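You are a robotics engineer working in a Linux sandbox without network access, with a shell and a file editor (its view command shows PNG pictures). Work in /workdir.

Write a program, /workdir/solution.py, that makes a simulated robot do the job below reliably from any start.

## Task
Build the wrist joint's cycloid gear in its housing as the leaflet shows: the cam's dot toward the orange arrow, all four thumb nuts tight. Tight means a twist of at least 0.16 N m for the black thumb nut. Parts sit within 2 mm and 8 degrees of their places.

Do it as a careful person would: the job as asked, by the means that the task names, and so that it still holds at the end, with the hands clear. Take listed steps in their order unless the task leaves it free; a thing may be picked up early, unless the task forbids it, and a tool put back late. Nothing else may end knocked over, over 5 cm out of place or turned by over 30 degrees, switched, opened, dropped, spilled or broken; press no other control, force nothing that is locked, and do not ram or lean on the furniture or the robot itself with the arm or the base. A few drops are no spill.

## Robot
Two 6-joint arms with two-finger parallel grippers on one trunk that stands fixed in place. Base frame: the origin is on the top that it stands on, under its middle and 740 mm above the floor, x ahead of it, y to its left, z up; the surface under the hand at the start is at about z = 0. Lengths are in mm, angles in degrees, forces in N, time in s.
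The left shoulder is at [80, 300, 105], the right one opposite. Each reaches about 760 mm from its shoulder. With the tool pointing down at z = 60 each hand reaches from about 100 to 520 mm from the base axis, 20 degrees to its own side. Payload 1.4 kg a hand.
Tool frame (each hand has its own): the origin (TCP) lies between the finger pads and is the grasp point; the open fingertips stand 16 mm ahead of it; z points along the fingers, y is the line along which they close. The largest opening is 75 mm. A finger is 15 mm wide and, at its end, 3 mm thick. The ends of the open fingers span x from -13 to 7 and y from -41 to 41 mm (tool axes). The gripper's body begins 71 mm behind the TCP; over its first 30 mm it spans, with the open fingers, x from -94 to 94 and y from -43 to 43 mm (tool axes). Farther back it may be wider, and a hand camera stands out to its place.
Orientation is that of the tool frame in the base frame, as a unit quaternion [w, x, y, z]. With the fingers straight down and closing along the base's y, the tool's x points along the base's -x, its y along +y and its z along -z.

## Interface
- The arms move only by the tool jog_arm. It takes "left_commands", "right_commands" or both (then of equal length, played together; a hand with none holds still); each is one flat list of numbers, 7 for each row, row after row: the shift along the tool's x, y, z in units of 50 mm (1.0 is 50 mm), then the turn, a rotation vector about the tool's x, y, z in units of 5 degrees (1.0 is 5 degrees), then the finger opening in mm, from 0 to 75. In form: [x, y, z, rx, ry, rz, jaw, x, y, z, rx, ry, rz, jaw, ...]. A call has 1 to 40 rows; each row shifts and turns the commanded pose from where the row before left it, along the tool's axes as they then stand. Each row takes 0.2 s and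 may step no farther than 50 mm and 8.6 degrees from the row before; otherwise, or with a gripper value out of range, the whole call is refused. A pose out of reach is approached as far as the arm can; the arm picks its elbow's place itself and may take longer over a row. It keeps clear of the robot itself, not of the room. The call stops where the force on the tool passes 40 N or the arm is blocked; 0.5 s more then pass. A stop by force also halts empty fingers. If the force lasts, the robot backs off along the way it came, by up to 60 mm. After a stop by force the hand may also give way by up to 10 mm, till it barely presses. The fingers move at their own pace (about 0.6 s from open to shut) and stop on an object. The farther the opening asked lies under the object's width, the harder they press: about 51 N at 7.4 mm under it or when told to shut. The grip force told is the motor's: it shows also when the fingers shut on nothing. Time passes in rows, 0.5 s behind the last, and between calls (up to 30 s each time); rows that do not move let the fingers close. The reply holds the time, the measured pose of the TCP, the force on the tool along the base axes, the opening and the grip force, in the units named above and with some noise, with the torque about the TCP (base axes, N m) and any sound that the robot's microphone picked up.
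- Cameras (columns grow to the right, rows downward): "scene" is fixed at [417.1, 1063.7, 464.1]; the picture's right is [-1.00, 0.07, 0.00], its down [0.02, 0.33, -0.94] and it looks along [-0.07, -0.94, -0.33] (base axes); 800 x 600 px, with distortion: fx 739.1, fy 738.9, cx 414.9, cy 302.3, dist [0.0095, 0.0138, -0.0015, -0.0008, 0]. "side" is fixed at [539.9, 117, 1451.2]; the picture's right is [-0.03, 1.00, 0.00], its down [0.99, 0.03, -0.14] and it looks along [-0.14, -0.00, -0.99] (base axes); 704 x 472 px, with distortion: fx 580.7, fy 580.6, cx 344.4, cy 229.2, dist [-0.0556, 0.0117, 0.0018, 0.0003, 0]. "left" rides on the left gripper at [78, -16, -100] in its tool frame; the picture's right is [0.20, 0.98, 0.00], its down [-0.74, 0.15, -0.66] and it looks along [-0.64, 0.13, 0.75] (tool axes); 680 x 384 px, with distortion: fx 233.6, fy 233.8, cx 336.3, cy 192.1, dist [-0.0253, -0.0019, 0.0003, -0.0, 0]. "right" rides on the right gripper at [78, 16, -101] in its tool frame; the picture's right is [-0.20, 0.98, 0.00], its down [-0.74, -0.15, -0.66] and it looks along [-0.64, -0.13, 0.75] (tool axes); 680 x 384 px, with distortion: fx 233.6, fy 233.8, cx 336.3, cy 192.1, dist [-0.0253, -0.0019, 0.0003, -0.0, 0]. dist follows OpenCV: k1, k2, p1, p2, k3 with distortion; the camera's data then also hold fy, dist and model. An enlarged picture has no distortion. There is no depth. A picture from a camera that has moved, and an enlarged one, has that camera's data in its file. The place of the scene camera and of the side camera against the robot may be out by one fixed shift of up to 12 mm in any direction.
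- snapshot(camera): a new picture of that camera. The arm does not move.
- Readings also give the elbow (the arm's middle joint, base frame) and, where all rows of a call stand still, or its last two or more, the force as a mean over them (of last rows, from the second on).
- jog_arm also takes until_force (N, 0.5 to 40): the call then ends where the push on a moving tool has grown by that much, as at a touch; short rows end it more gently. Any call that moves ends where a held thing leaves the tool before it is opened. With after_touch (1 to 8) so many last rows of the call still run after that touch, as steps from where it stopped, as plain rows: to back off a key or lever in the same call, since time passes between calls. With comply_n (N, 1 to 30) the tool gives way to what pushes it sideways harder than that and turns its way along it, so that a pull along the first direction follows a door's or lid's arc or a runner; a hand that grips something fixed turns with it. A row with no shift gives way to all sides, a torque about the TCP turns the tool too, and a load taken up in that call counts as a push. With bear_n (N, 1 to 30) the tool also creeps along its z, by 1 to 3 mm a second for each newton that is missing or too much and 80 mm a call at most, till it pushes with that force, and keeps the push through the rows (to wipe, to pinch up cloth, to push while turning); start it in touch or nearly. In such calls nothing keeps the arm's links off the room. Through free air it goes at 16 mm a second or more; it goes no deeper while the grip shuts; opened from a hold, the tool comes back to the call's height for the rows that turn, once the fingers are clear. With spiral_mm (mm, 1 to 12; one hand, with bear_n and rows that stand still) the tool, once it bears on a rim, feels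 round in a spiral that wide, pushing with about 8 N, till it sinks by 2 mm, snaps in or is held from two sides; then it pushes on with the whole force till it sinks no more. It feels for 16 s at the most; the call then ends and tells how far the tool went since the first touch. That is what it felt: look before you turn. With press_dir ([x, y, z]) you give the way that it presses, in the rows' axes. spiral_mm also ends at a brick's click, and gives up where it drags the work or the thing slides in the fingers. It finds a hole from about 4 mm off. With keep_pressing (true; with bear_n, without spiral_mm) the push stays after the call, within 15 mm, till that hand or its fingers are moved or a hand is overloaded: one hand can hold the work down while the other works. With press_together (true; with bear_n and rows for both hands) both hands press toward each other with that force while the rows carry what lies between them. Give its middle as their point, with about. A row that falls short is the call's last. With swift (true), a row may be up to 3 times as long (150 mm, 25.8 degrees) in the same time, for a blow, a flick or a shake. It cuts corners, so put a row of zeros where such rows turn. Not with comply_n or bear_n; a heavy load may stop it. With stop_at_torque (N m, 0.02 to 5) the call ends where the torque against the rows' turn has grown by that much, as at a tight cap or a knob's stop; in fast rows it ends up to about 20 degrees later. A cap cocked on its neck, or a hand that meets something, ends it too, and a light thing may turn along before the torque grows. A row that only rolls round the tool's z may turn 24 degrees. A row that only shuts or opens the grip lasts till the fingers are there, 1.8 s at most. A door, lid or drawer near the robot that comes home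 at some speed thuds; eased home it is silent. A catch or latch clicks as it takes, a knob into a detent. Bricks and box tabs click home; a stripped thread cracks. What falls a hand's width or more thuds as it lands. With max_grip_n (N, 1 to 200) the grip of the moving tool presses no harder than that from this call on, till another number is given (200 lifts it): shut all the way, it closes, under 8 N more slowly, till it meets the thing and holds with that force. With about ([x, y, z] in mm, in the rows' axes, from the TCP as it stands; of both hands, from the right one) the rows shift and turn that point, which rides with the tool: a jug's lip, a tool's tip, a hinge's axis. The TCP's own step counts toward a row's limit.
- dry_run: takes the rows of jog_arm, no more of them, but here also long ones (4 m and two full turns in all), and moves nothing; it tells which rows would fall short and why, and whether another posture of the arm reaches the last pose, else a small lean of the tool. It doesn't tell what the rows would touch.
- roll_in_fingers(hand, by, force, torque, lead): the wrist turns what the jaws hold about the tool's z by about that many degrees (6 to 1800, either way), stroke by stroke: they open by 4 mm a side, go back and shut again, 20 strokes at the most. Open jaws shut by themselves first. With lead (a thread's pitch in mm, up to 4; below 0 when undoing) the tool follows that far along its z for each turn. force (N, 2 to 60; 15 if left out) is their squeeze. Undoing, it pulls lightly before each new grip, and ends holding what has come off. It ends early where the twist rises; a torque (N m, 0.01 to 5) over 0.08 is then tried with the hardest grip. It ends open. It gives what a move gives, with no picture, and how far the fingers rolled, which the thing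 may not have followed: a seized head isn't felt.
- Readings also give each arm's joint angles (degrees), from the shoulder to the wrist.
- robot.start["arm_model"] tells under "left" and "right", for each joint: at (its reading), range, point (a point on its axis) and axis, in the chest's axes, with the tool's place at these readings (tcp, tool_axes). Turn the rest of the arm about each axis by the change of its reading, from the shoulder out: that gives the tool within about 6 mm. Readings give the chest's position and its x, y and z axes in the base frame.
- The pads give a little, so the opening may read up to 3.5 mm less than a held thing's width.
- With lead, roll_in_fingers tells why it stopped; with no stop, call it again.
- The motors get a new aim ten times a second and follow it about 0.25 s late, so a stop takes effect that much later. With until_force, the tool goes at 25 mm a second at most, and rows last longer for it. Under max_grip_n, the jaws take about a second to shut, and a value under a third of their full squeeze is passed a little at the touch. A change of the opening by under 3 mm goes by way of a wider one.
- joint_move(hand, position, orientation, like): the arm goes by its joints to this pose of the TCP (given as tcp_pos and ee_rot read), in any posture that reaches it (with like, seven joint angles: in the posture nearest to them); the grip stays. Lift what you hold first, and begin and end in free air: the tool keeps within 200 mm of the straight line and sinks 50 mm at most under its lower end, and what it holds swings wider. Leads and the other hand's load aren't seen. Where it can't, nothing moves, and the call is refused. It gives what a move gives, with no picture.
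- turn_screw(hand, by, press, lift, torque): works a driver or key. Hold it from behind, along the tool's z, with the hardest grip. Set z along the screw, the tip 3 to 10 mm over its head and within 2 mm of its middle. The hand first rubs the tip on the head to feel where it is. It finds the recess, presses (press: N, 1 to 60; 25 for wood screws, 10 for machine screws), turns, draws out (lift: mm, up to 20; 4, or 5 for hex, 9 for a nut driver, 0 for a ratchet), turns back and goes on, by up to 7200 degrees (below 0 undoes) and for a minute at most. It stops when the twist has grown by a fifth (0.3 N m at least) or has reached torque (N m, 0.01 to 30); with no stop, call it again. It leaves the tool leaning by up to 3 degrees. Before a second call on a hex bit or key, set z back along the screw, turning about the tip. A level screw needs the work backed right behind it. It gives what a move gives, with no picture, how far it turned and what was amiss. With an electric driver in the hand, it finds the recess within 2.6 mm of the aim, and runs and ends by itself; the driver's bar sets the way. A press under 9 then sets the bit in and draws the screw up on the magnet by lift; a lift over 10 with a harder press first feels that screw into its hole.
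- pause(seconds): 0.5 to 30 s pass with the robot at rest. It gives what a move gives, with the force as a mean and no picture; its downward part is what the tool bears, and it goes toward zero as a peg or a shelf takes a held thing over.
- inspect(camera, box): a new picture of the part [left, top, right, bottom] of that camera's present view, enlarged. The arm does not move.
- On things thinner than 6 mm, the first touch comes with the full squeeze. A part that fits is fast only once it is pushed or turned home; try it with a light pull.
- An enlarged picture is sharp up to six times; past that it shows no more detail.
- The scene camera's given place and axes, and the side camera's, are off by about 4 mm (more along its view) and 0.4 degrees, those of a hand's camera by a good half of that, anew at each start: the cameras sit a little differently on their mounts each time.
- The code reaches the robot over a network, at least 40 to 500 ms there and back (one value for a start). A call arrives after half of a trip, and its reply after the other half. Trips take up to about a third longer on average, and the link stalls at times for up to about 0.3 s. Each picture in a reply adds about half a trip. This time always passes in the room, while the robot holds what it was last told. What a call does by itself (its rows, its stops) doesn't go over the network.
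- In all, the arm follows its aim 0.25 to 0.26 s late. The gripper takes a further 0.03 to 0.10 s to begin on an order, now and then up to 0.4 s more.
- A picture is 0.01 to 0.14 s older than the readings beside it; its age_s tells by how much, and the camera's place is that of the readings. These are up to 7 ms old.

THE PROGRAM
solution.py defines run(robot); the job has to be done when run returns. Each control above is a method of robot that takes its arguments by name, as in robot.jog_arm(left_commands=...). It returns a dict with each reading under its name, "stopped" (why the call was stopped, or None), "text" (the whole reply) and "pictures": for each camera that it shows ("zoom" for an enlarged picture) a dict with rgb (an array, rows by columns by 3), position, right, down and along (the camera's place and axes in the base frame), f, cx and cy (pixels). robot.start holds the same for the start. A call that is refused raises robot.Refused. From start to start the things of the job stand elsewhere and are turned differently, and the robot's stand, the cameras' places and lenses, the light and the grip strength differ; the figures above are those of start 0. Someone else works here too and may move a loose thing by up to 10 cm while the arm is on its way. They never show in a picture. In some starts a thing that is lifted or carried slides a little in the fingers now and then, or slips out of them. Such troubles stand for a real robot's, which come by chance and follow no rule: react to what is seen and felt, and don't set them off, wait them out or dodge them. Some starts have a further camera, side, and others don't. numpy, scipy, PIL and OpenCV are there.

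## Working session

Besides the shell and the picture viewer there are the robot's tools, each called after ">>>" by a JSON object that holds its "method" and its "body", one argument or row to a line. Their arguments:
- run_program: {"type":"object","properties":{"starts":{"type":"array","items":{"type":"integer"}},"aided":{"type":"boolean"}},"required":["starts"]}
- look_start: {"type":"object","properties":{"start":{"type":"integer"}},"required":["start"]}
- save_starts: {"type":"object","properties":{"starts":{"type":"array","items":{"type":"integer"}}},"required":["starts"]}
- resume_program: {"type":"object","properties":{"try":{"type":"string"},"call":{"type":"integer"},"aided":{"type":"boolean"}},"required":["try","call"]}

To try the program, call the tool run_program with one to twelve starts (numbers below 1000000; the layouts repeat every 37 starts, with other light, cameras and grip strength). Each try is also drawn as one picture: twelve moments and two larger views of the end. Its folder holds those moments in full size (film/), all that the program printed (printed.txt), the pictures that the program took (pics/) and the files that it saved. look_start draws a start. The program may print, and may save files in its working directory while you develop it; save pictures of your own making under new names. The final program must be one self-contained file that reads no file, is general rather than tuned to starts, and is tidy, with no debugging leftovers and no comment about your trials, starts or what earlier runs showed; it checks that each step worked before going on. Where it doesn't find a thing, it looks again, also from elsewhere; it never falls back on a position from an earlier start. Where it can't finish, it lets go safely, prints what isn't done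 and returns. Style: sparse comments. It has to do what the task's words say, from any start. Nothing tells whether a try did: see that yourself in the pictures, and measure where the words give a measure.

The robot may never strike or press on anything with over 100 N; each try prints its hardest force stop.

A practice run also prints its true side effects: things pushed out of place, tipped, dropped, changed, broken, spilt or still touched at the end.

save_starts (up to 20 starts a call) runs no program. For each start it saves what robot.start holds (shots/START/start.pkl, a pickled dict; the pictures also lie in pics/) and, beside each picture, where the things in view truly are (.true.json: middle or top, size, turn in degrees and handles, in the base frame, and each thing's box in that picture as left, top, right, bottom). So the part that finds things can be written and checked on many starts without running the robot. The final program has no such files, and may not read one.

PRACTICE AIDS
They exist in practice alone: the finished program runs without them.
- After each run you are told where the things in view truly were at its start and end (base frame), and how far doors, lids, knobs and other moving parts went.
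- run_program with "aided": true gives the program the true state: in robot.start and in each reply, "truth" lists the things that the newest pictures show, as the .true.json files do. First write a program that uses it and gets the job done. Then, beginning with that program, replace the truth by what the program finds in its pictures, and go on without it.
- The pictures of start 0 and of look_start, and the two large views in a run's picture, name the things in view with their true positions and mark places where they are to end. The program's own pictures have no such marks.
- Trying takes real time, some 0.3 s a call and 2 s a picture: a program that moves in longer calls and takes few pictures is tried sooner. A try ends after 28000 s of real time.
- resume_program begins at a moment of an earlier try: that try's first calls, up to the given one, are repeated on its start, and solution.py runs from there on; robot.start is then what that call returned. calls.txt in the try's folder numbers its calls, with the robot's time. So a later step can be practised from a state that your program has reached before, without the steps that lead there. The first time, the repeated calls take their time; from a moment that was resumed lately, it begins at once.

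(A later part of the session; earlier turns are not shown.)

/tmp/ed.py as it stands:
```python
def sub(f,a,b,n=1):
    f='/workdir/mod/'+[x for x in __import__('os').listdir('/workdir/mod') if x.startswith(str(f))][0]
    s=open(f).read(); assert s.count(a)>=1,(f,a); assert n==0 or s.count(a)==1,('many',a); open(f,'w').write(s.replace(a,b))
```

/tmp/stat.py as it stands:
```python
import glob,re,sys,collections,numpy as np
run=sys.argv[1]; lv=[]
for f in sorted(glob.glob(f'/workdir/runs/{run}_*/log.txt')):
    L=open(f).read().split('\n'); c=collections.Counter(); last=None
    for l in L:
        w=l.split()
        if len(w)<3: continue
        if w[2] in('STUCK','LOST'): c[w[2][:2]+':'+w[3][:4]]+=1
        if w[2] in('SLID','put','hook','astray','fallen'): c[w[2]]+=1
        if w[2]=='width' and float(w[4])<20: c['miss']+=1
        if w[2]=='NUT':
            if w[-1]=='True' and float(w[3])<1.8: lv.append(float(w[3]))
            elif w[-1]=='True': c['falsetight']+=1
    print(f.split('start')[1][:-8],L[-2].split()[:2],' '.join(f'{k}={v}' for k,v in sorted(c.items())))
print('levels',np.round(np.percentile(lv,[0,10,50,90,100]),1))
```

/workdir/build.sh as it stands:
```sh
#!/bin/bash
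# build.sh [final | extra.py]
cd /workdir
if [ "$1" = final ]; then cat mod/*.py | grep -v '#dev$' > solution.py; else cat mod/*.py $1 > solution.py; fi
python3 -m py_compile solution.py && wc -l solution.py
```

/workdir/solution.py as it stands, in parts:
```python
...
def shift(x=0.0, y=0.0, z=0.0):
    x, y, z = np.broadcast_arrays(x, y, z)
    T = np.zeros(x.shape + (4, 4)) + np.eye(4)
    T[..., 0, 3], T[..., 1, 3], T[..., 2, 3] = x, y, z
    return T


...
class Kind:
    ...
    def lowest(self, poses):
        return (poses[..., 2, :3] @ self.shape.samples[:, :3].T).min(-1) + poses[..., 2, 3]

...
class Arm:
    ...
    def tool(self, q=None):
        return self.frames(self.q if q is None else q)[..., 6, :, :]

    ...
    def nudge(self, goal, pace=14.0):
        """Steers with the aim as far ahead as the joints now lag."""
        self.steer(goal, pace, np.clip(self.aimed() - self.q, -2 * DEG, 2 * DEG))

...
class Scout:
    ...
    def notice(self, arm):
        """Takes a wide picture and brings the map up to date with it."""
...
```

```bash
cd /workdir && python3 - <<'EOF'
import sys; sys.path.insert(0,'/tmp')
from ed import sub
sub(80,"""            raised = shift(z=(passage[-1] - arm.tool())[2, 3]) @ arm.tool()
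            arm.nudge(raised)
            self.notice(arm)
            seen""","""            arm.nudge(shift(z=(passage[-1] - arm.tool())[2, 3]) @ arm.tool())
            seen""")
sub(80,"""                thing.pose = shift(z=-thing.kind.lowest(seen)) @ seen
        finally:""","""                thing.pose = shift(z=-thing.kind.lowest(seen)) @ seen
            self.notice(arm)
        finally:""")
EOF
./build.sh && tail -5 solution.py && python3 -c "
for s in (170,207,244,281,153,155,165,173,180,166,176,160): print(s,s%37)"
```

```text
2454 solution.py
        except Trouble as trouble:
            print(f"Giving up: {trouble}.")
    any(builder.attempt(builder.stand_back) for _ in range(3))
    print("Not done: " + ", ".join(builder.undone()) + "." if builder.undone() else "The gear is built.")

170 22
207 22
244 22
281 22
153 5
155 7
165 17
173 25
180 32
166 18
176 28
160 12
```

>>> {"method": "run_program", "body": {
  "starts": [170,207,244,281,153,155,165,173,180,166,176,160]
}}

```text
start 170: the program ran to its end; ended at 2312 s after 1695 calls; force stops 0; side effects: none; picture: runs/032_start170/film.png
truly, at the start (base frame, mm): eccentric cam middle [161.0, 192.0, 9.0], turned 121.0 degrees; bronze roller middle [435.0, -209.0, 8.0], turned 55.0 degrees; bronze roller middle [188.0, 73.0, 8.0], turned -103.0 degrees; bronze roller middle [163.0, -32.0, 8.0], turned 35.0 degrees; bronze roller middle [225.0, -165.0, 8.0], turned 84.0 degrees; bronze roller middle [62.0, -115.0, 8.0], turned 81.0 degrees; bronze roller middle [330.0, -49.0, 8.0], turned 83.0 degrees; bronze roller middle [281.0, -62.0, 8.0], turned 138.0 degrees; bronze roller middle [287.0, -169.0, 8.0], turned 17.0 degrees; cycloid disc middle [261.0, 48.0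, 12.0], turned 157.0 degrees; output flange middle [457.0, -91.0, 20.0], turned -164.0 degrees; ball bearing middle [231.0, -269.0, 5.0], turned -161.0 degrees; gear cover middle [516.0, -320.0, 11.0], turned -33.0 degrees; black thumb nut middle [691.0, -267.0, 8.0], turned -57.0 degrees; black thumb nut middle [401.0, -248.0, 8.0], turned -32.0 degrees; black thumb nut middle [404.0, -454.0, 8.0], turned -135.0 degrees
truly, at the end (base frame, mm): eccentric cam middle [373.0, -139.0, 65.0], turned -46.0 degrees; bronze roller middle [346.0, -163.0, 64.0], turned -146.0 degrees; bronze roller middle [335.0, -138.0, 64.0], turned -1.0 degrees; bronze roller middle [346.0, -112.0, 64.0], turned 59.0 degrees; bronze roller middle [371.0, -174.0, 64.0], turned 87.0 degrees; bronze roller middle [397.0, -112.0, 64.0], turned 108.0 degrees; bronze roller middle [371.0, -102.0, 64.0], turned 102.0 degrees; bronze roller middle [397.0, -163.0, 64.0], turned -9.0 degrees; cycloid disc middle [374.0, -139.0, 68.0], turned 161.0 degrees; output flange middle [371.0, -138.0, 94.0], turned -147.0 degrees; ball bearing middle [371.0, -138.0, 90.0], turned 132.0 degrees; gear cover middle [371.0, -138.0, 97.0], turned -45.0 degrees; black thumb nut middle [371.0, -67.0, 101.0], turned -61.0 degrees; black thumb nut middle [442.0, -138.0, 101.0], turned -27.0 degrees; black thumb nut middle [301.0, -138.0, 101.0], turned -113.0 degrees; black thumb nut middle [371.0, -209.0, 101.0], turned 50.0 degrees
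Mishap: the bearing has left the fingers.
Mishap: the right arm was stopped: stopped in row 8 (right hand): the held thing left the tool; the commanded pose is now the measured one.
Mishap: no thumb nut can be got at.
The gear is built.

start 207: the program ran to its end; ended at 2123 s after 1537 calls; force stops 0; side effects: none; picture: runs/032_start207/film.png
truly, at the start (base frame, mm): eccentric cam middle [161.0, 192.0, 9.0], turned 121.0 degrees; bronze roller middle [435.0, -209.0, 8.0], turned 55.0 degrees; bronze roller middle [188.0, 73.0, 8.0], turned -103.0 degrees; bronze roller middle [163.0, -32.0, 8.0], turned 35.0 degrees; bronze roller middle [225.0, -165.0, 8.0], turned 84.0 degrees; bronze roller middle [62.0, -115.0, 8.0], turned 81.0 degrees; bronze roller middle [330.0, -49.0, 8.0], turned 83.0 degrees; bronze roller middle [281.0, -62.0, 8.0], turned 138.0 degrees; bronze roller middle [287.0, -169.0, 8.0], turned 17.0 degrees; cycloid disc middle [261.0, 48.0, 12.0], turned 157.0 degrees; output flange middle [457.0, -91.0, 20.0], turned -164.0 degrees; ball bearing middle [231.0, -269.0, 5.0], turned -161.0 degrees; gear cover middle [516.0, -320.0, 11.0], turned -33.0 degrees; black thumb nut middle [691.0, -267.0, 8.0], turned -57.0 degrees; black thumb nut middle [401.0, -248.0, 8.0], turned -32.0 degrees; black thumb nut middle [404.0, -454.0, 8.0], turned -135.0 degrees
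truly, at the end (base frame, mm): eccentric cam middle [373.0, -140.0, 65.0], turned -45.0 degrees; bronze roller middle [407.0, -138.0, 64.0], turned 80.0 degrees; bronze roller middle [346.0, -163.0, 64.0], turned -158.0 degrees; bronze roller middle [335.0, -138.0, 64.0], turned 10.0 degrees; bronze roller middle [346.0, -113.0, 64.0], turned 59.0 degrees; bronze roller middle [371.0, -174.0, 64.0], turned 97.0 degrees; bronze roller middle [397.0, -112.0, 64.0], turned -2.0 degrees; bronze roller middle [371.0, -102.0, 64.0], turned 93.0 degrees; bronze roller middle [397.0, -163.0, 64.0], turned -18.0 degrees; cycloid disc middle [372.0, -141.0, 68.0], turned 58.0 degrees; output flange middle [372.0, -138.0, 94.0], turned -148.0 degrees; ball bearing middle [372.0, -138.0, 90.0], turned -116.0 degrees; gear cover middle [372.0, -137.0, 97.0], turned -45.0 degrees; black thumb nut middle [371.0, -67.0, 101.0], turned -57.0 degrees; black thumb nut middle [442.0, -138.0, 101.0], turned 82.0 degrees; black thumb nut middle [301.0, -138.0, 101.0], turned -106.0 degrees
Mishap: the right arm was stopped: out of reach.
Mishap: the right arm was stopped: out of reach.
Mishap: the right arm was stopped: out of reach.
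Mishap: the right arm was stopped: out of reach.
Mishap: the right arm was stopped: out of reach.
Mishap: the right arm was stopped: out of reach.
Mishap: the right arm was stopped: out of reach.
The gear is built.

start 244: the program ran to its end; ended at 4053 s after 2801 calls; force stops 0; side effects: none; picture: runs/032_start244/film.png
truly, at the start (base frame, mm): eccentric cam middle [161.0, 192.0, 9.0], turned 121.0 degrees; bronze roller middle [435.0, -209.0, 8.0], turned 55.0 degrees; bronze roller middle [188.0, 73.0, 8.0], turned -103.0 degrees; bronze roller middle [163.0, -32.0, 8.0], turned 35.0 degrees; bronze roller middle [225.0, -165.0, 8.0], turned 84.0 degrees; bronze roller middle [62.0, -115.0, 8.0], turned 81.0 degrees; bronze roller middle [330.0, -49.0, 8.0], turned 83.0 degrees; bronze roller middle [281.0, -62.0, 8.0], turned 138.0 degrees; bronze roller middle [287.0, -169.0, 8.0], turned 17.0 degrees; cycloid disc middle [261.0, 48.0, 12.0], turned 157.0 degrees; output flange middle [457.0, -91.0, 20.0], turned -164.0 degrees; ball bearing middle [231.0, -269.0, 5.0], turned -161.0 degrees; gear cover middle [516.0, -320.0, 11.0], turned -33.0 degrees; black thumb nut middle [691.0, -267.0, 8.0], turned -57.0 degrees; black thumb nut middle [401.0, -248.0, 8.0], turned -32.0 degrees; black thumb nut middle [404.0, -454.0, 8.0], turned -135.0 degrees
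truly, at the end (base frame, mm): eccentric cam middle [373.0, -140.0, 65.0], turned -45.0 degrees; bronze roller middle [345.0, -163.0, 64.0], turned -171.0 degrees; bronze roller middle [335.0, -138.0, 64.0], turned 10.0 degrees; bronze roller middle [371.0, -102.0, 64.0], turned 100.0 degrees; bronze roller middle [371.0, -174.0, 64.0], turned -30.0 degrees; bronze roller middle [346.0, -112.0, 64.0], turned -5.0 degrees; bronze roller middle [397.0, -112.0, 64.0], turned 128.0 degrees; bronze roller middle [397.0, -163.0, 64.0], turned -8.0 degrees; cycloid disc middle [374.0, -139.0, 68.0], turned -148.0 degrees; output flange middle [372.0, -138.0, 94.0], turned -148.0 degrees; ball bearing middle [371.0, -138.0, 90.0], turned -116.0 degrees; gear cover middle [371.0, -139.0, 97.0], turned -45.0 degrees; black thumb nut middle [371.0, -67.0, 101.0], turned -58.0 degrees; black thumb nut middle [442.0, -138.0, 101.0], turned 91.0 degrees; black thumb nut middle [301.0, -138.0, 101.0], turned -110.0 degrees; black thumb nut middle [371.0, -209.0, 101.0], turned 19.0 degrees
Mishap: the right arm was stopped: out of reach.
The gear is built.

start 281: the program ran to its end; ended at 2337 s after 1758 calls; force stops 0; side effects: none; picture: runs/032_start281/film.png
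truly, at the start (base frame, mm): eccentric cam middle [161.0, 192.0, 9.0], turned 121.0 degrees; bronze roller middle [435.0, -209.0, 8.0], turned 55.0 degrees; bronze roller middle [188.0, 73.0, 8.0], turned -103.0 degrees; bronze roller middle [163.0, -32.0, 8.0], turned 35.0 degrees; bronze roller middle [225.0, -165.0, 8.0], turned 84.0 degrees; bronze roller middle [62.0, -115.0, 8.0], turned 81.0 degrees; bronze roller middle [330.0, -49.0, 8.0], turned 83.0 degrees; bronze roller middle [281.0, -62.0, 8.0], turned 138.0 degrees; bronze roller middle [287.0, -169.0, 8.0], turned 17.0 degrees; cycloid disc middle [261.0, 48.0, 12.0], turned 157.0 degrees; output flange middle [457.0, -91.0, 20.0], turned -164.0 degrees; ball bearing middle [231.0, -269.0, 5.0], turned -161.0 degrees; gear cover middle [516.0, -320.0, 11.0], turned -33.0 degrees; black thumb nut middle [691.0, -267.0, 8.0], turned -57.0 degrees; black thumb nut middle [401.0, -248.0, 8.0], turned -32.0 degrees; black thumb nut middle [404.0, -454.0, 8.0], turned -135.0 degrees
truly, at the end (base frame, mm): eccentric cam middle [373.0, -140.0, 65.0], turned -45.0 degrees; bronze roller middle [407.0, -138.0, 64.0], turned 80.0 degrees; bronze roller middle [346.0, -163.0, 64.0], turned -159.0 degrees; bronze roller middle [335.0, -138.0, 64.0], turned 0.0 degrees; bronze roller middle [346.0, -112.0, 64.0], turned 168.0 degrees; bronze roller middle [371.0, -174.0, 64.0], turned 106.0 degrees; bronze roller middle [397.0, -113.0, 64.0], turned -3.0 degrees; bronze roller middle [371.0, -102.0, 64.0], turned 92.0 degrees; bronze roller middle [397.0, -163.0, 64.0], turned -2.0 degrees; cycloid disc middle [373.0, -141.0, 68.0], turned 109.0 degrees; output flange middle [371.0, -138.0, 94.0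], turned -148.0 degrees; ball bearing middle [372.0, -138.0, 90.0], turned -126.0 degrees; gear cover middle [372.0, -138.0, 97.0], turned -45.0 degrees; black thumb nut middle [371.0, -67.0, 101.0], turned -51.0 degrees; black thumb nut middle [442.0, -138.0, 101.0], turned -18.0 degrees; black thumb nut middle [301.0, -138.0, 101.0], turned -112.0 degrees
Mishap: the right arm was stopped: out of reach.
The gear is built.

start 153: the program ran to its end; ended at 1688 s after 1327 calls; force stops 0; side effects: none; picture: runs/032_start153/film.png
truly, at the start (base frame, mm): eccentric cam middle [272.0, 3.0, 9.0], turned -170.0 degrees; bronze roller middle [350.0, 254.0, 8.0], turned -145.0 degrees; bronze roller middle [404.0, 246.0, 8.0], turned -23.0 degrees; bronze roller middle [261.0, 48.0, 8.0], turned 79.0 degrees; bronze roller middle [410.0, 351.0, 8.0], turned 5.0 degrees; bronze roller middle [440.0, 141.0, 8.0], turned 126.0 degrees; bronze roller middle [201.0, 430.0, 8.0], turned -152.0 degrees; bronze roller middle [463.0, 186.0, 8.0], turned -23.0 degrees; bronze roller middle [228.0, 244.0, 8.0], turned -156.0 degrees; cycloid disc middle [158.0, 137.0, 12.0], turned 116.0 degrees; output flange middle [235.0, 358.0, 20.0], turned -117.0 degrees; ball bearing middle [379.0, -24.0, 5.0], turned -111.0 degrees; gear cover middle [411.0, -176.0, 11.0], turned 2.0 degrees; black thumb nut middle [264.0, 122.0, 8.0], turned 35.0 degrees; black thumb nut middle [449.0, -1.0, 8.0], turned -61.0 degrees; black thumb nut middle [289.0, -65.0, 8.0], turned 105.0 degrees
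truly, at the end (base frame, mm): eccentric cam middle [365.0, 138.0, 65.0], turned -90.0 degrees; bronze roller middle [401.0, 140.0, 64.0], turned -165.0 degrees; bronze roller middle [391.0, 165.0, 64.0], turned 89.0 degrees; bronze roller middle [329.0, 140.0, 64.0], turned -36.0 degrees; bronze roller middle [365.0, 104.0, 64.0], turned 7.0 degrees; bronze roller middle [340.0, 114.0, 64.0], turned 128.0 degrees; bronze roller middle [391.0, 115.0, 64.0], turned -43.0 degrees; bronze roller middle [340.0, 165.0, 64.0], turned -167.0 degrees; cycloid disc middle [366.0, 136.0, 68.0], turned 116.0 degrees; output flange middle [366.0, 140.0, 94.0], turned 167.0 degrees; ball bearing middle [366.0, 140.0, 90.0], turned -91.0 degrees; gear cover middle [366.0, 140.0, 97.0], turned 0.0 degrees; black thumb nut middle [415.0, 90.0, 101.0], turned 15.0 degrees; black thumb nut middle [315.0, 190.0, 101.0], turned -95.0 degrees; black thumb nut middle [415.0, 190.0, 101.0], turned 117.0 degrees; black thumb nut middle [315.0, 90.0, 101.0], turned -25.0 degrees
Mishap: the left arm was stopped: stopped in row 4 (left hand): the held thing left the tool; the commanded pose is now the measured one.
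The gear is built.

start 155: the program ran to its end; ended at 2037 s after 1319 calls; force stops 0; side effects: none; picture: runs/032_start155/film.png
truly, at the start (base frame, mm): eccentric cam middle [501.0, -117.0, 9.0], turned -44.0 degrees; bronze roller middle [239.0, -84.0, 8.0], turned -95.0 degrees; bronze roller middle [196.0, -154.0, 8.0], turned -82.0 degrees; bronze roller middle [164.0, 76.0, 8.0], turned -83.0 degrees; bronze roller middle [307.0, -26.0, 8.0], turned -81.0 degrees; bronze roller middle [229.0, 231.0, 8.0], turned 169.0 degrees; bronze roller middle [289.0, 56.0, 8.0], turned -152.0 degrees; bronze roller middle [223.0, 58.0, 8.0], turned 137.0 degrees; bronze roller middle [180.0, -207.0, 8.0], turned 164.0 degrees; cycloid disc middle [73.0, -80.0, 12.0], turned 99.0 degrees; output flange middle [292.0, -223.0, 20.0], turned 34.0 degrees; ball bearing middle [451.0, -66.0, 5.0], turned -71.0 degrees; gear cover middle [535.0, -292.0, 11.0], turned -39.0 degrees; black thumb nut middle [437.0, -472.0, 8.0], turned -86.0 degrees; black thumb nut middle [602.0, -405.0, 8.0], turned -66.0 degrees; black thumb nut middle [717.0, -175.0, 8.0], turned 105.0 degrees
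truly, at the end (base frame, mm): eccentric cam middle [373.0, -140.0, 65.0], turned -45.0 degrees; bronze roller middle [407.0, -138.0, 64.0], turned -149.0 degrees; bronze roller middle [397.0, -113.0, 64.0], turned -98.0 degrees; bronze roller middle [346.0, -164.0, 64.0], turned -139.0 degrees; bronze roller middle [397.0, -163.0, 64.0], turned -106.0 degrees; bronze roller middle [371.0, -174.0, 64.0], turned 114.0 degrees; bronze roller middle [346.0, -112.0, 64.0], turned -178.0 degrees; bronze roller middle [336.0, -138.0, 64.0], turned 103.0 degrees; bronze roller middle [371.0, -102.0, 64.0], turned 169.0 degrees; cycloid disc middle [372.0, -140.0, 68.0], turned 6.0 degrees; output flange middle [371.0, -138.0, 94.0], turned 59.0 degrees; ball bearing middle [372.0, -138.0, 90.0], turned -47.0 degrees; gear cover middle [372.0, -138.0, 97.0], turned -45.0 degrees; black thumb nut middle [442.0, -138.0, 101.0], turned -80.0 degrees; black thumb nut middle [301.0, -138.0, 101.0], turned -58.0 degrees; black thumb nut middle [371.0, -209.0, 101.0], turned 78.0 degrees
The gear is built.

start 165: the program ran to its end; ended at 1988 s after 1268 calls; force stops 0; side effects: none; picture: runs/032_start165/film.png
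truly, at the start (base frame, mm): eccentric cam middle [123.0, -34.0, 9.0], turned 144.0 degrees; bronze roller middle [328.0, 139.0, 8.0], turned 16.0 degrees; bronze roller middle [189.0, 103.0, 8.0], turned 48.0 degrees; bronze roller middle [248.0, 97.0, 8.0], turned 135.0 degrees; bronze roller middle [442.0, -88.0, 8.0], turned 86.0 degrees; bronze roller middle [251.0, 18.0, 8.0], turned 61.0 degrees; bronze roller middle [51.0, 121.0, 8.0], turned 30.0 degrees; bronze roller middle [209.0, -65.0, 8.0], turned -138.0 degrees; bronze roller middle [91.0, -127.0, 8.0], turned -31.0 degrees; cycloid disc middle [194.0, -188.0, 12.0], turned 34.0 degrees; output flange middle [483.0, -422.0, 20.0], turned -175.0 degrees; ball bearing middle [453.0, -505.0, 5.0], turned 17.0 degrees; gear cover middle [267.0, -319.0, 11.0], turned 164.0 degrees; black thumb nut middle [409.0, -364.0, 8.0], turned 124.0 degrees; black thumb nut middle [465.0, -193.0, 8.0], turned 114.0 degrees; black thumb nut middle [529.0, -190.0, 8.0], turned 69.0 degrees
truly, at the end (base frame, mm): eccentric cam middle [373.0, -139.0, 65.0], turned -45.0 degrees; bronze roller middle [335.0, -138.0, 64.0], turned -20.0 degrees; bronze roller middle [346.0, -163.0, 64.0], turned 4.0 degrees; bronze roller middle [371.0, -102.0, 64.0], turned 89.0 degrees; bronze roller middle [397.0, -163.0, 64.0], turned 51.0 degrees; bronze roller middle [397.0, -112.0, 64.0], turned 27.0 degrees; bronze roller middle [372.0, -174.0, 64.0], turned 40.0 degrees; bronze roller middle [407.0, -138.0, 64.0], turned 160.0 degrees; bronze roller middle [346.0, -112.0, 64.0], turned -67.0 degrees; cycloid disc middle [372.0, -141.0, 68.0], turned 58.0 degrees; output flange middle [372.0, -138.0, 94.0], turned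 -148.0 degrees; ball bearing middle [372.0, -138.0, 90.0], turned 72.0 degrees; gear cover middle [372.0, -138.0, 97.0], turned 135.0 degrees; black thumb nut middle [371.0, -67.0, 101.0], turned 131.0 degrees; black thumb nut middle [442.0, -138.0, 101.0], turned 151.0 degrees; black thumb nut middle [301.0, -138.0, 101.0], turned 43.0 degrees
The gear is built.

start 173: the program ran to its end; ended at 2207 s after 1363 calls; force stops 0; side effects: none; picture: runs/032_start173/film.png
truly, at the start (base frame, mm): eccentric cam middle [533.0, 309.0, 9.0], turned -7.0 degrees; bronze roller middle [618.0, 311.0, 8.0], turned 117.0 degrees; bronze roller middle [353.0, 235.0, 8.0], turned 45.0 degrees; bronze roller middle [592.0, 255.0, 8.0], turned 77.0 degrees; bronze roller middle [381.0, 366.0, 8.0], turned -53.0 degrees; bronze roller middle [459.0, 149.0, 8.0], turned 126.0 degrees; bronze roller middle [571.0, 206.0, 8.0], turned 22.0 degrees; bronze roller middle [428.0, 65.0, 8.0], turned -100.0 degrees; bronze roller middle [672.0, 168.0, 8.0], turned 42.0 degrees; cycloid disc middle [253.0, 229.0, 12.0], turned 112.0 degrees; output flange middle [478.0, 245.0, 20.0], turned 179.0 degrees; ball bearing middle [157.0, 200.0, 5.0], turned 16.0 degrees; gear cover middle [249.0, -5.0, 11.0], turned -147.0 degrees; black thumb nut middle [265.0, -152.0, 8.0], turned -169.0 degrees; black thumb nut middle [85.0, -127.0, 8.0], turned -174.0 degrees; black thumb nut middle [111.0, 105.0, 8.0], turned 59.0 degrees
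truly, at the end (base frame, mm): eccentric cam middle [356.0, 122.0, 65.0], turned -135.0 degrees; bronze roller middle [332.0, 149.0, 64.0], turned 92.0 degrees; bronze roller middle [383.0, 98.0, 64.0], turned 44.0 degrees; bronze roller middle [357.0, 160.0, 64.0], turned 71.0 degrees; bronze roller middle [383.0, 149.0, 64.0], turned -99.0 degrees; bronze roller middle [357.0, 87.0, 64.0], turned 49.0 degrees; bronze roller middle [393.0, 124.0, 64.0], turned 38.0 degrees; bronze roller middle [332.0, 98.0, 64.0], turned -113.0 degrees; bronze roller middle [321.0, 124.0, 64.0], turned 28.0 degrees; cycloid disc middle [356.0, 121.0, 68.0], turned 122.0 degrees; output flange middle [358.0, 124.0, 94.0], turned 174.0 degrees; ball bearing middle [358.0, 123.0, 90.0], turned -9.0 degrees; gear cover middle [358.0, 124.0, 97.0], turned -45.0 degrees; black thumb nut middle [428.0, 124.0, 101.0], turned -163.0 degrees; black thumb nut middle [286.0, 124.0, 101.0], turned 104.0 degrees; black thumb nut middle [357.0, 194.0, 101.0], turned 73.0 degrees
The gear is built.

start 180: the program ran to its end; ended at 2822 s after 1603 calls; force stops 0; side effects: none; picture: runs/032_start180/film.png
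truly, at the start (base frame, mm): eccentric cam middle [159.0, 98.0, 9.0], turned -150.0 degrees; bronze roller middle [96.0, 64.0, 8.0], turned -39.0 degrees; bronze roller middle [228.0, 207.0, 8.0], turned -172.0 degrees; bronze roller middle [282.0, 160.0, 8.0], turned -20.0 degrees; bronze roller middle [279.0, 17.0, 8.0], turned 117.0 degrees; bronze roller middle [310.0, 138.0, 8.0], turned 142.0 degrees; bronze roller middle [317.0, 102.0, 8.0], turned 137.0 degrees; bronze roller middle [278.0, -73.0, 8.0], turned -104.0 degrees; bronze roller middle [48.0, 146.0, 8.0], turned 11.0 degrees; cycloid disc middle [189.0, -97.0, 12.0], turned 89.0 degrees; output flange middle [285.0, -162.0, 20.0], turned -21.0 degrees; ball bearing middle [403.0, 38.0, 5.0], turned -118.0 degrees; gear cover middle [531.0, -170.0, 11.0], turned 103.0 degrees; black thumb nut middle [708.0, -351.0, 8.0], turned -66.0 degrees; black thumb nut middle [472.0, -18.0, 8.0], turned -10.0 degrees; black thumb nut middle [607.0, -303.0, 8.0], turned 172.0 degrees
truly, at the end (base frame, mm): eccentric cam middle [373.0, -69.0, 65.0], turned -46.0 degrees; bronze roller middle [335.0, -67.0, 64.0], turned 5.0 degrees; bronze roller middle [346.0, -92.0, 64.0], turned 142.0 degrees; bronze roller middle [346.0, -42.0, 64.0], turned -34.0 degrees; bronze roller middle [407.0, -67.0, 64.0], turned 83.0 degrees; bronze roller middle [371.0, -31.0, 64.0], turned 96.0 degrees; bronze roller middle [397.0, -42.0, 64.0], turned 110.0 degrees; bronze roller middle [396.0, -93.0, 64.0], turned -79.0 degrees; bronze roller middle [371.0, -103.0, 64.0], turned -43.0 degrees; cycloid disc middle [373.0, -70.0, 68.0], turned 58.0 degrees; output flange middle [371.0, -67.0, 94.0], turned 7.0 degrees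; ball bearing middle [372.0, -67.0, 90.0], turned -124.0 degrees; gear cover middle [372.0, -67.0, 97.0], turned 135.0 degrees; black thumb nut middle [371.0, 4.0, 101.0], turned -43.0 degrees; black thumb nut middle [442.0, -67.0, 101.0], turned -75.0 degrees; black thumb nut middle [301.0, -67.0, 101.0], turned -178.0 degrees
The gear is built.

start 166: the program ran to its end; ended at 1876 s after 1481 calls; force stops 0; side effects: none; picture: runs/032_start166/film.png
truly, at the start (base frame, mm): eccentric cam middle [288.0, -176.0, 9.0], turned -165.0 degrees; bronze roller middle [506.0, -46.0, 8.0], turned -115.0 degrees; bronze roller middle [171.0, 59.0, 8.0], turned 145.0 degrees; bronze roller middle [325.0, -191.0, 8.0], turned -130.0 degrees; bronze roller middle [297.0, 283.0, 8.0], turned 161.0 degrees; bronze roller middle [79.0, 136.0, 8.0], turned -154.0 degrees; bronze roller middle [140.0, 90.0, 8.0], turned 40.0 degrees; bronze roller middle [318.0, 12.0, 8.0], turned -67.0 degrees; bronze roller middle [293.0, 100.0, 8.0], turned 88.0 degrees; cycloid disc middle [240.0, -96.0, 12.0], turned 15.0 degrees; output flange middle [678.0, -270.0, 20.0], turned 168.0 degrees; ball bearing middle [337.0, -301.0, 5.0], turned -158.0 degrees; gear cover middle [507.0, -193.0, 11.0], turned 53.0 degrees; black thumb nut middle [773.0, -135.0, 8.0], turned 138.0 degrees; black thumb nut middle [485.0, -371.0, 8.0], turned -73.0 degrees; black thumb nut middle [642.0, -420.0, 8.0], turned 68.0 degrees
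truly, at the end (base frame, mm): eccentric cam middle [373.0, -69.0, 65.0], turned -45.0 degrees; bronze roller middle [407.0, -67.0, 64.0], turned -150.0 degrees; bronze roller middle [346.0, -42.0, 64.0], turned 110.0 degrees; bronze roller middle [397.0, -42.0, 64.0], turned -124.0 degrees; bronze roller middle [346.0, -93.0, 64.0], turned 107.0 degrees; bronze roller middle [371.0, -103.0, 64.0], turned 60.0 degrees; bronze roller middle [336.0, -67.0, 64.0], turned 4.0 degrees; bronze roller middle [397.0, -93.0, 64.0], turned -153.0 degrees; bronze roller middle [371.0, -31.0, 64.0], turned 33.0 degrees; cycloid disc middle [372.0, -69.0, 68.0], turned 6.0 degrees; output flange middle [372.0, -67.0, 94.0], turned -147.0 degrees; ball bearing middle [372.0, -67.0, 90.0], turned -123.0 degrees; gear cover middle [372.0, -66.0, 97.0], turned 45.0 degrees; black thumb nut middle [371.0, -138.0, 101.0], turned 113.0 degrees; black thumb nut middle [371.0, 4.0, 101.0], turned 82.0 degrees; black thumb nut middle [442.0, -67.0, 101.0], turned 0.0 degrees
Mishap: a move was refused: row 1 steps farther than a row can; nothing moved.
The gear is built.

start 176: the program ran to its end; ended at 1924 s after 1635 calls; force stops 0; side effects: none; picture: runs/032_start176/film.png
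truly, at the start (base frame, mm): eccentric cam middle [160.0, 185.0, 9.0], turned -28.0 degrees; bronze roller middle [204.0, 58.0, 8.0], turned -157.0 degrees; bronze roller middle [294.0, 102.0, 8.0], turned 149.0 degrees; bronze roller middle [87.0, -10.0, 8.0], turned 4.0 degrees; bronze roller middle [340.0, 273.0, 8.0], turned -106.0 degrees; bronze roller middle [303.0, 54.0, 8.0], turned 47.0 degrees; bronze roller middle [292.0, 146.0, 8.0], turned -41.0 degrees; bronze roller middle [403.0, 58.0, 8.0], turned 79.0 degrees; bronze roller middle [256.0, 71.0, 8.0], turned -81.0 degrees; cycloid disc middle [232.0, -88.0, 12.0], turned -156.0 degrees; output flange middle [408.0, -255.0, 20.0], turned -63.0 degrees; ball bearing middle [769.0, -174.0, 5.0], turned 75.0 degrees; gear cover middle [534.0, -154.0, 11.0], turned 134.0 degrees; black thumb nut middle [491.0, -447.0, 8.0], turned 54.0 degrees; black thumb nut middle [492.0, -23.0, 8.0], turned -97.0 degrees; black thumb nut middle [485.0, -282.0, 8.0], turned -177.0 degrees
truly, at the end (base frame, mm): eccentric cam middle [373.0, -69.0, 65.0], turned -43.0 degrees; bronze roller middle [346.0, -42.0, 64.0], turned 176.0 degrees; bronze roller middle [372.0, -31.0, 64.0], turned 93.0 degrees; bronze roller middle [346.0, -93.0, 64.0], turned -63.0 degrees; bronze roller middle [407.0, -67.0, 64.0], turned 12.0 degrees; bronze roller middle [335.0, -67.0, 64.0], turned -69.0 degrees; bronze roller middle [397.0, -93.0, 64.0], turned 66.0 degrees; bronze roller middle [397.0, -42.0, 64.0], turned -105.0 degrees; cycloid disc middle [374.0, -68.0, 68.0], turned -148.0 degrees; output flange middle [371.0, -67.0, 94.0], turned -45.0 degrees; ball bearing middle [372.0, -67.0, 90.0], turned 102.0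 degrees; gear cover middle [372.0, -67.0, 97.0], turned 135.0 degrees; black thumb nut middle [371.0, -138.0, 101.0], turned 69.0 degrees; black thumb nut middle [442.0, -67.0, 101.0], turned -124.0 degrees; black thumb nut middle [301.0, -67.0, 101.0], turned -178.0 degrees; black thumb nut middle [371.0, 4.0, 101.0], turned 116.0 degrees
Mishap: the right arm was stopped: stopped in row 4 (right hand): the held thing left the tool; the commanded pose is now the measured one.
The gear is built.

start 160: the program ran to its end; ended at 2327 s after 1783 calls; force stops 0; side effects: none; picture: runs/032_start160/film.png
truly, at the start (base frame, mm): eccentric cam middle [179.0, -95.0, 9.0], turned -31.0 degrees; bronze roller middle [276.0, 101.0, 8.0], turned -139.0 degrees; bronze roller middle [215.0, 66.0, 8.0], turned 42.0 degrees; bronze roller middle [186.0, 4.0, 8.0], turned -67.0 degrees; bronze roller middle [213.0, 167.0, 8.0], turned -17.0 degrees; bronze roller middle [49.0, 160.0, 8.0], turned -105.0 degrees; bronze roller middle [357.0, 255.0, 8.0], turned 63.0 degrees; bronze roller middle [198.0, 290.0, 8.0], turned 28.0 degrees; bronze roller middle [380.0, 80.0, 8.0], turned 70.0 degrees; cycloid disc middle [273.0, 10.0, 12.0], turned -11.0 degrees; output flange middle [643.0, -318.0, 20.0], turned -123.0 degrees; ball bearing middle [488.0, -60.0, 5.0], turned 164.0 degrees; gear cover middle [531.0, -175.0, 11.0], turned -54.0 degrees; black thumb nut middle [255.0, -74.0, 8.0], turned -120.0 degrees; black thumb nut middle [362.0, -205.0, 8.0], turned 145.0 degrees; black thumb nut middle [371.0, -335.0, 8.0], turned -37.0 degrees
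truly, at the end (base frame, mm): eccentric cam middle [373.0, -69.0, 65.0], turned -45.0 degrees; bronze roller middle [407.0, -67.0, 64.0], turned -175.0 degrees; bronze roller middle [372.0, -31.0, 64.0], turned 7.0 degrees; bronze roller middle [397.0, -41.0, 64.0], turned -93.0 degrees; bronze roller middle [346.0, -42.0, 64.0], turned -40.0 degrees; bronze roller middle [346.0, -93.0, 64.0], turned -170.0 degrees; bronze roller middle [335.0, -67.0, 64.0], turned -2.0 degrees; bronze roller middle [372.0, -103.0, 64.0], turned -78.0 degrees; bronze roller middle [397.0, -93.0, 64.0], turned 55.0 degrees; cycloid disc middle [372.0, -68.0, 68.0], turned -45.0 degrees; output flange middle [371.0, -67.0, 94.0], turned -97.0 degrees; ball bearing middle [371.0, -67.0, 90.0], turned -165.0 degrees; gear cover middle [371.0, -66.0, 97.0], turned -45.0 degrees; black thumb nut middle [442.0, -67.0, 101.0], turned -167.0 degrees; black thumb nut middle [301.0, -67.0, 101.0], turned 151.0 degrees; black thumb nut middle [371.0, 4.0, 101.0], turned -31.0 degrees
The gear is built.
```

```bash
cd /workdir && cp -r mod /tmp/mod_v32 && python3 /tmp/stat.py 032; python3 /tmp/ends.py 032; grep -n -B12 -A12 "farther than" runs/032_start166/log.txt | cut -c1-220 | head -60
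```

```text
153 ['1684.5', '191'] LO:roll=1 LO:thum=1 SLID=1 ST:disc=1 ST:flan=1 ST:thum=1
155 ['2030.2', '189'] ST:disc=2 ST:thum=1 put=1
160 ['2321.4', '277'] ST:disc=1 ST:roll=2 ST:thum=1 hook=12 put=5
165 ['1982.2', '196'] ST:roll=1 ST:thum=1 put=2
166 ['1869.9', '217'] LO:roll=1 ST:thum=2 hook=6 put=3
170 ['2306.1', '378'] LO:bear=2 LO:cam=1 LO:thum=4 ST:roll=1 hook=16 put=4
173 ['2202.4', '186'] LO:roll=1 ST:roll=1 put=3
176 ['1919.0', '237'] LO:flan=1 ST:bear=2 ST:cam=1 ST:flan=1 ST:thum=5 hook=6 put=1
180 ['2814.4', '267'] LO:flan=1 ST:roll=2 ST:thum=1 hook=8 miss=1 put=6
207 ['2116.7', '304'] LO:roll=1 LO:thum=1 SLID=1 ST:roll=1 hook=14 put=2
244 ['4046.8', '594'] SLID=4 ST:roll=1 ST:thum=1 hook=14 put=64
281 ['2331.2', '328'] LO:roll=1 SLID=1 ST:disc=1 ST:roll=3 hook=16 put=7
levels [-1.5 -0.6  0.   0.6  0.9]
1367-1612.3  209     turn 10 [-0.06  0.15  0.09] 21.2 [ 0.48 -0.21  7.28] [-0.26  1.42 -3.72  5.21 -0.91  0.71]
1368-1613.3  209     turn 12 [0.02 0.25 0.01] 21.2 [ 0.27 -0.75  7.7 ] [-0.22  1.1  -3.2   4.46 -1.46  0.59]
1369-1614.3  209     turn 14 [-0.14  0.25  0.05] 21.2 [0.82 0.29 7.87] [-0.5   1.09 -3.32  4.37 -2.15  0.75]
1370-1615.4  209     turn 16 [0.01 0.39 0.03] 21.2 [ 0.73 -0.04  8.45] [-0.42  1.59 -4.18  4.85 -2.33  1.38]
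1371-1616.2  209     turn 17 [-0.01  0.42  0.06] 21.2 [ 1.05 -0.    8.5 ] [-0.54  1.68 -4.42  4.65 -2.72  1.01]
1372-1621.4  209   look 0.75 236 [-0.02 -0.01 -0.   -0.22  0.27  0.25] 414
1373-1621.4  209   misfit thumb nut 0.99 100 415
1374-1621.4  209 NUT 0.5 [-0.58 -0.13] False
1375-1623.3  209     steer [ 0.36 -0.2   5.69] -> [-0.58 -0.12 -6.88] lag [-0.05  2.37 -5.29  5.34 -0.41 -1.13] [-3.4  1.1  5. ]
1376-1624.2  209     settle [0.44 0.37 6.85] -> [-0.13  0.35  5.82]
1377-1625.0  209     settle [-0.13  0.35  5.82] -> [-0.12  0.42  5.53]
1378-1625.8  209     settle [-0.12  0.42  5.53] -> [ 0.18 -2.67  4.29]
1379:1626.8  209 TROUBLE a move was refused: row 1 steps farther than a row can; nothing moved
1380-1629.7  209     steer [ 0.  0. 40.] -> [ -0.61   1.27 -22.  ] lag [-0.25  1.51 -7.38  6.14  0.1  -0.66] [-1.5  0.4  0.5]
1381-1631.3  209     steer [ 0.  0. 25.] -> [ -0.51   2.41 -26.31] lag [-0.5   1.86 -8.45  6.78 -0.13 -0.51] [-1.1  0.9 -0.8]
1382-1633.0  209     steer [ 0.  0. 12.] -> [  0.78  -0.49 -14.1 ] lag [-0.29  2.64 -6.62  6.26  0.49 -0.92] [-2.6  0.7  2.6]
1383-1633.0  209 tighten 2 right 19
1384-1639.8  210   look 0.7 133 [ 0.14  0.7   0.14 -1.53 -0.93 -1.36] 416
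1385-1639.8  210   misfit thumb nut 0.99 95 417
1386-1639.8  210 NUT 0.0 [-0.51  0.8 ] False
1387-1641.9  210     steer [ -0.74   1.01 -29.03] -> [-0.32 -0.52 -1.27] lag [-0.07 -0.06 -0.12 -0.06 -0.25  0.19] [0.1 0.8 0. ]
1388-1642.7  210     settle [0.33 0.56 1.29] -> [0.33 0.63 0.86]
1389-1644.8  210     turn 2 [-0.11 -0.06  0.04] 21.7 [-0.61 -0.62  1.42] [0.09 0.17 0.06 0.21 0.58 0.14]
1390-1645.8  210     turn 4 [-0.11  0.03  0.04] 21.7 [-1.8  -0.35  1.25] [-0.01  0.19  0.17  0.27  0.5   0.24]
1391-1646.9  210     turn 6 [0.21 0.06 0.25] 21.7 [-2.26 -0.35  1.2 ] [0.11 0.12 0.28 0.23 0.89 1.2 ]
```

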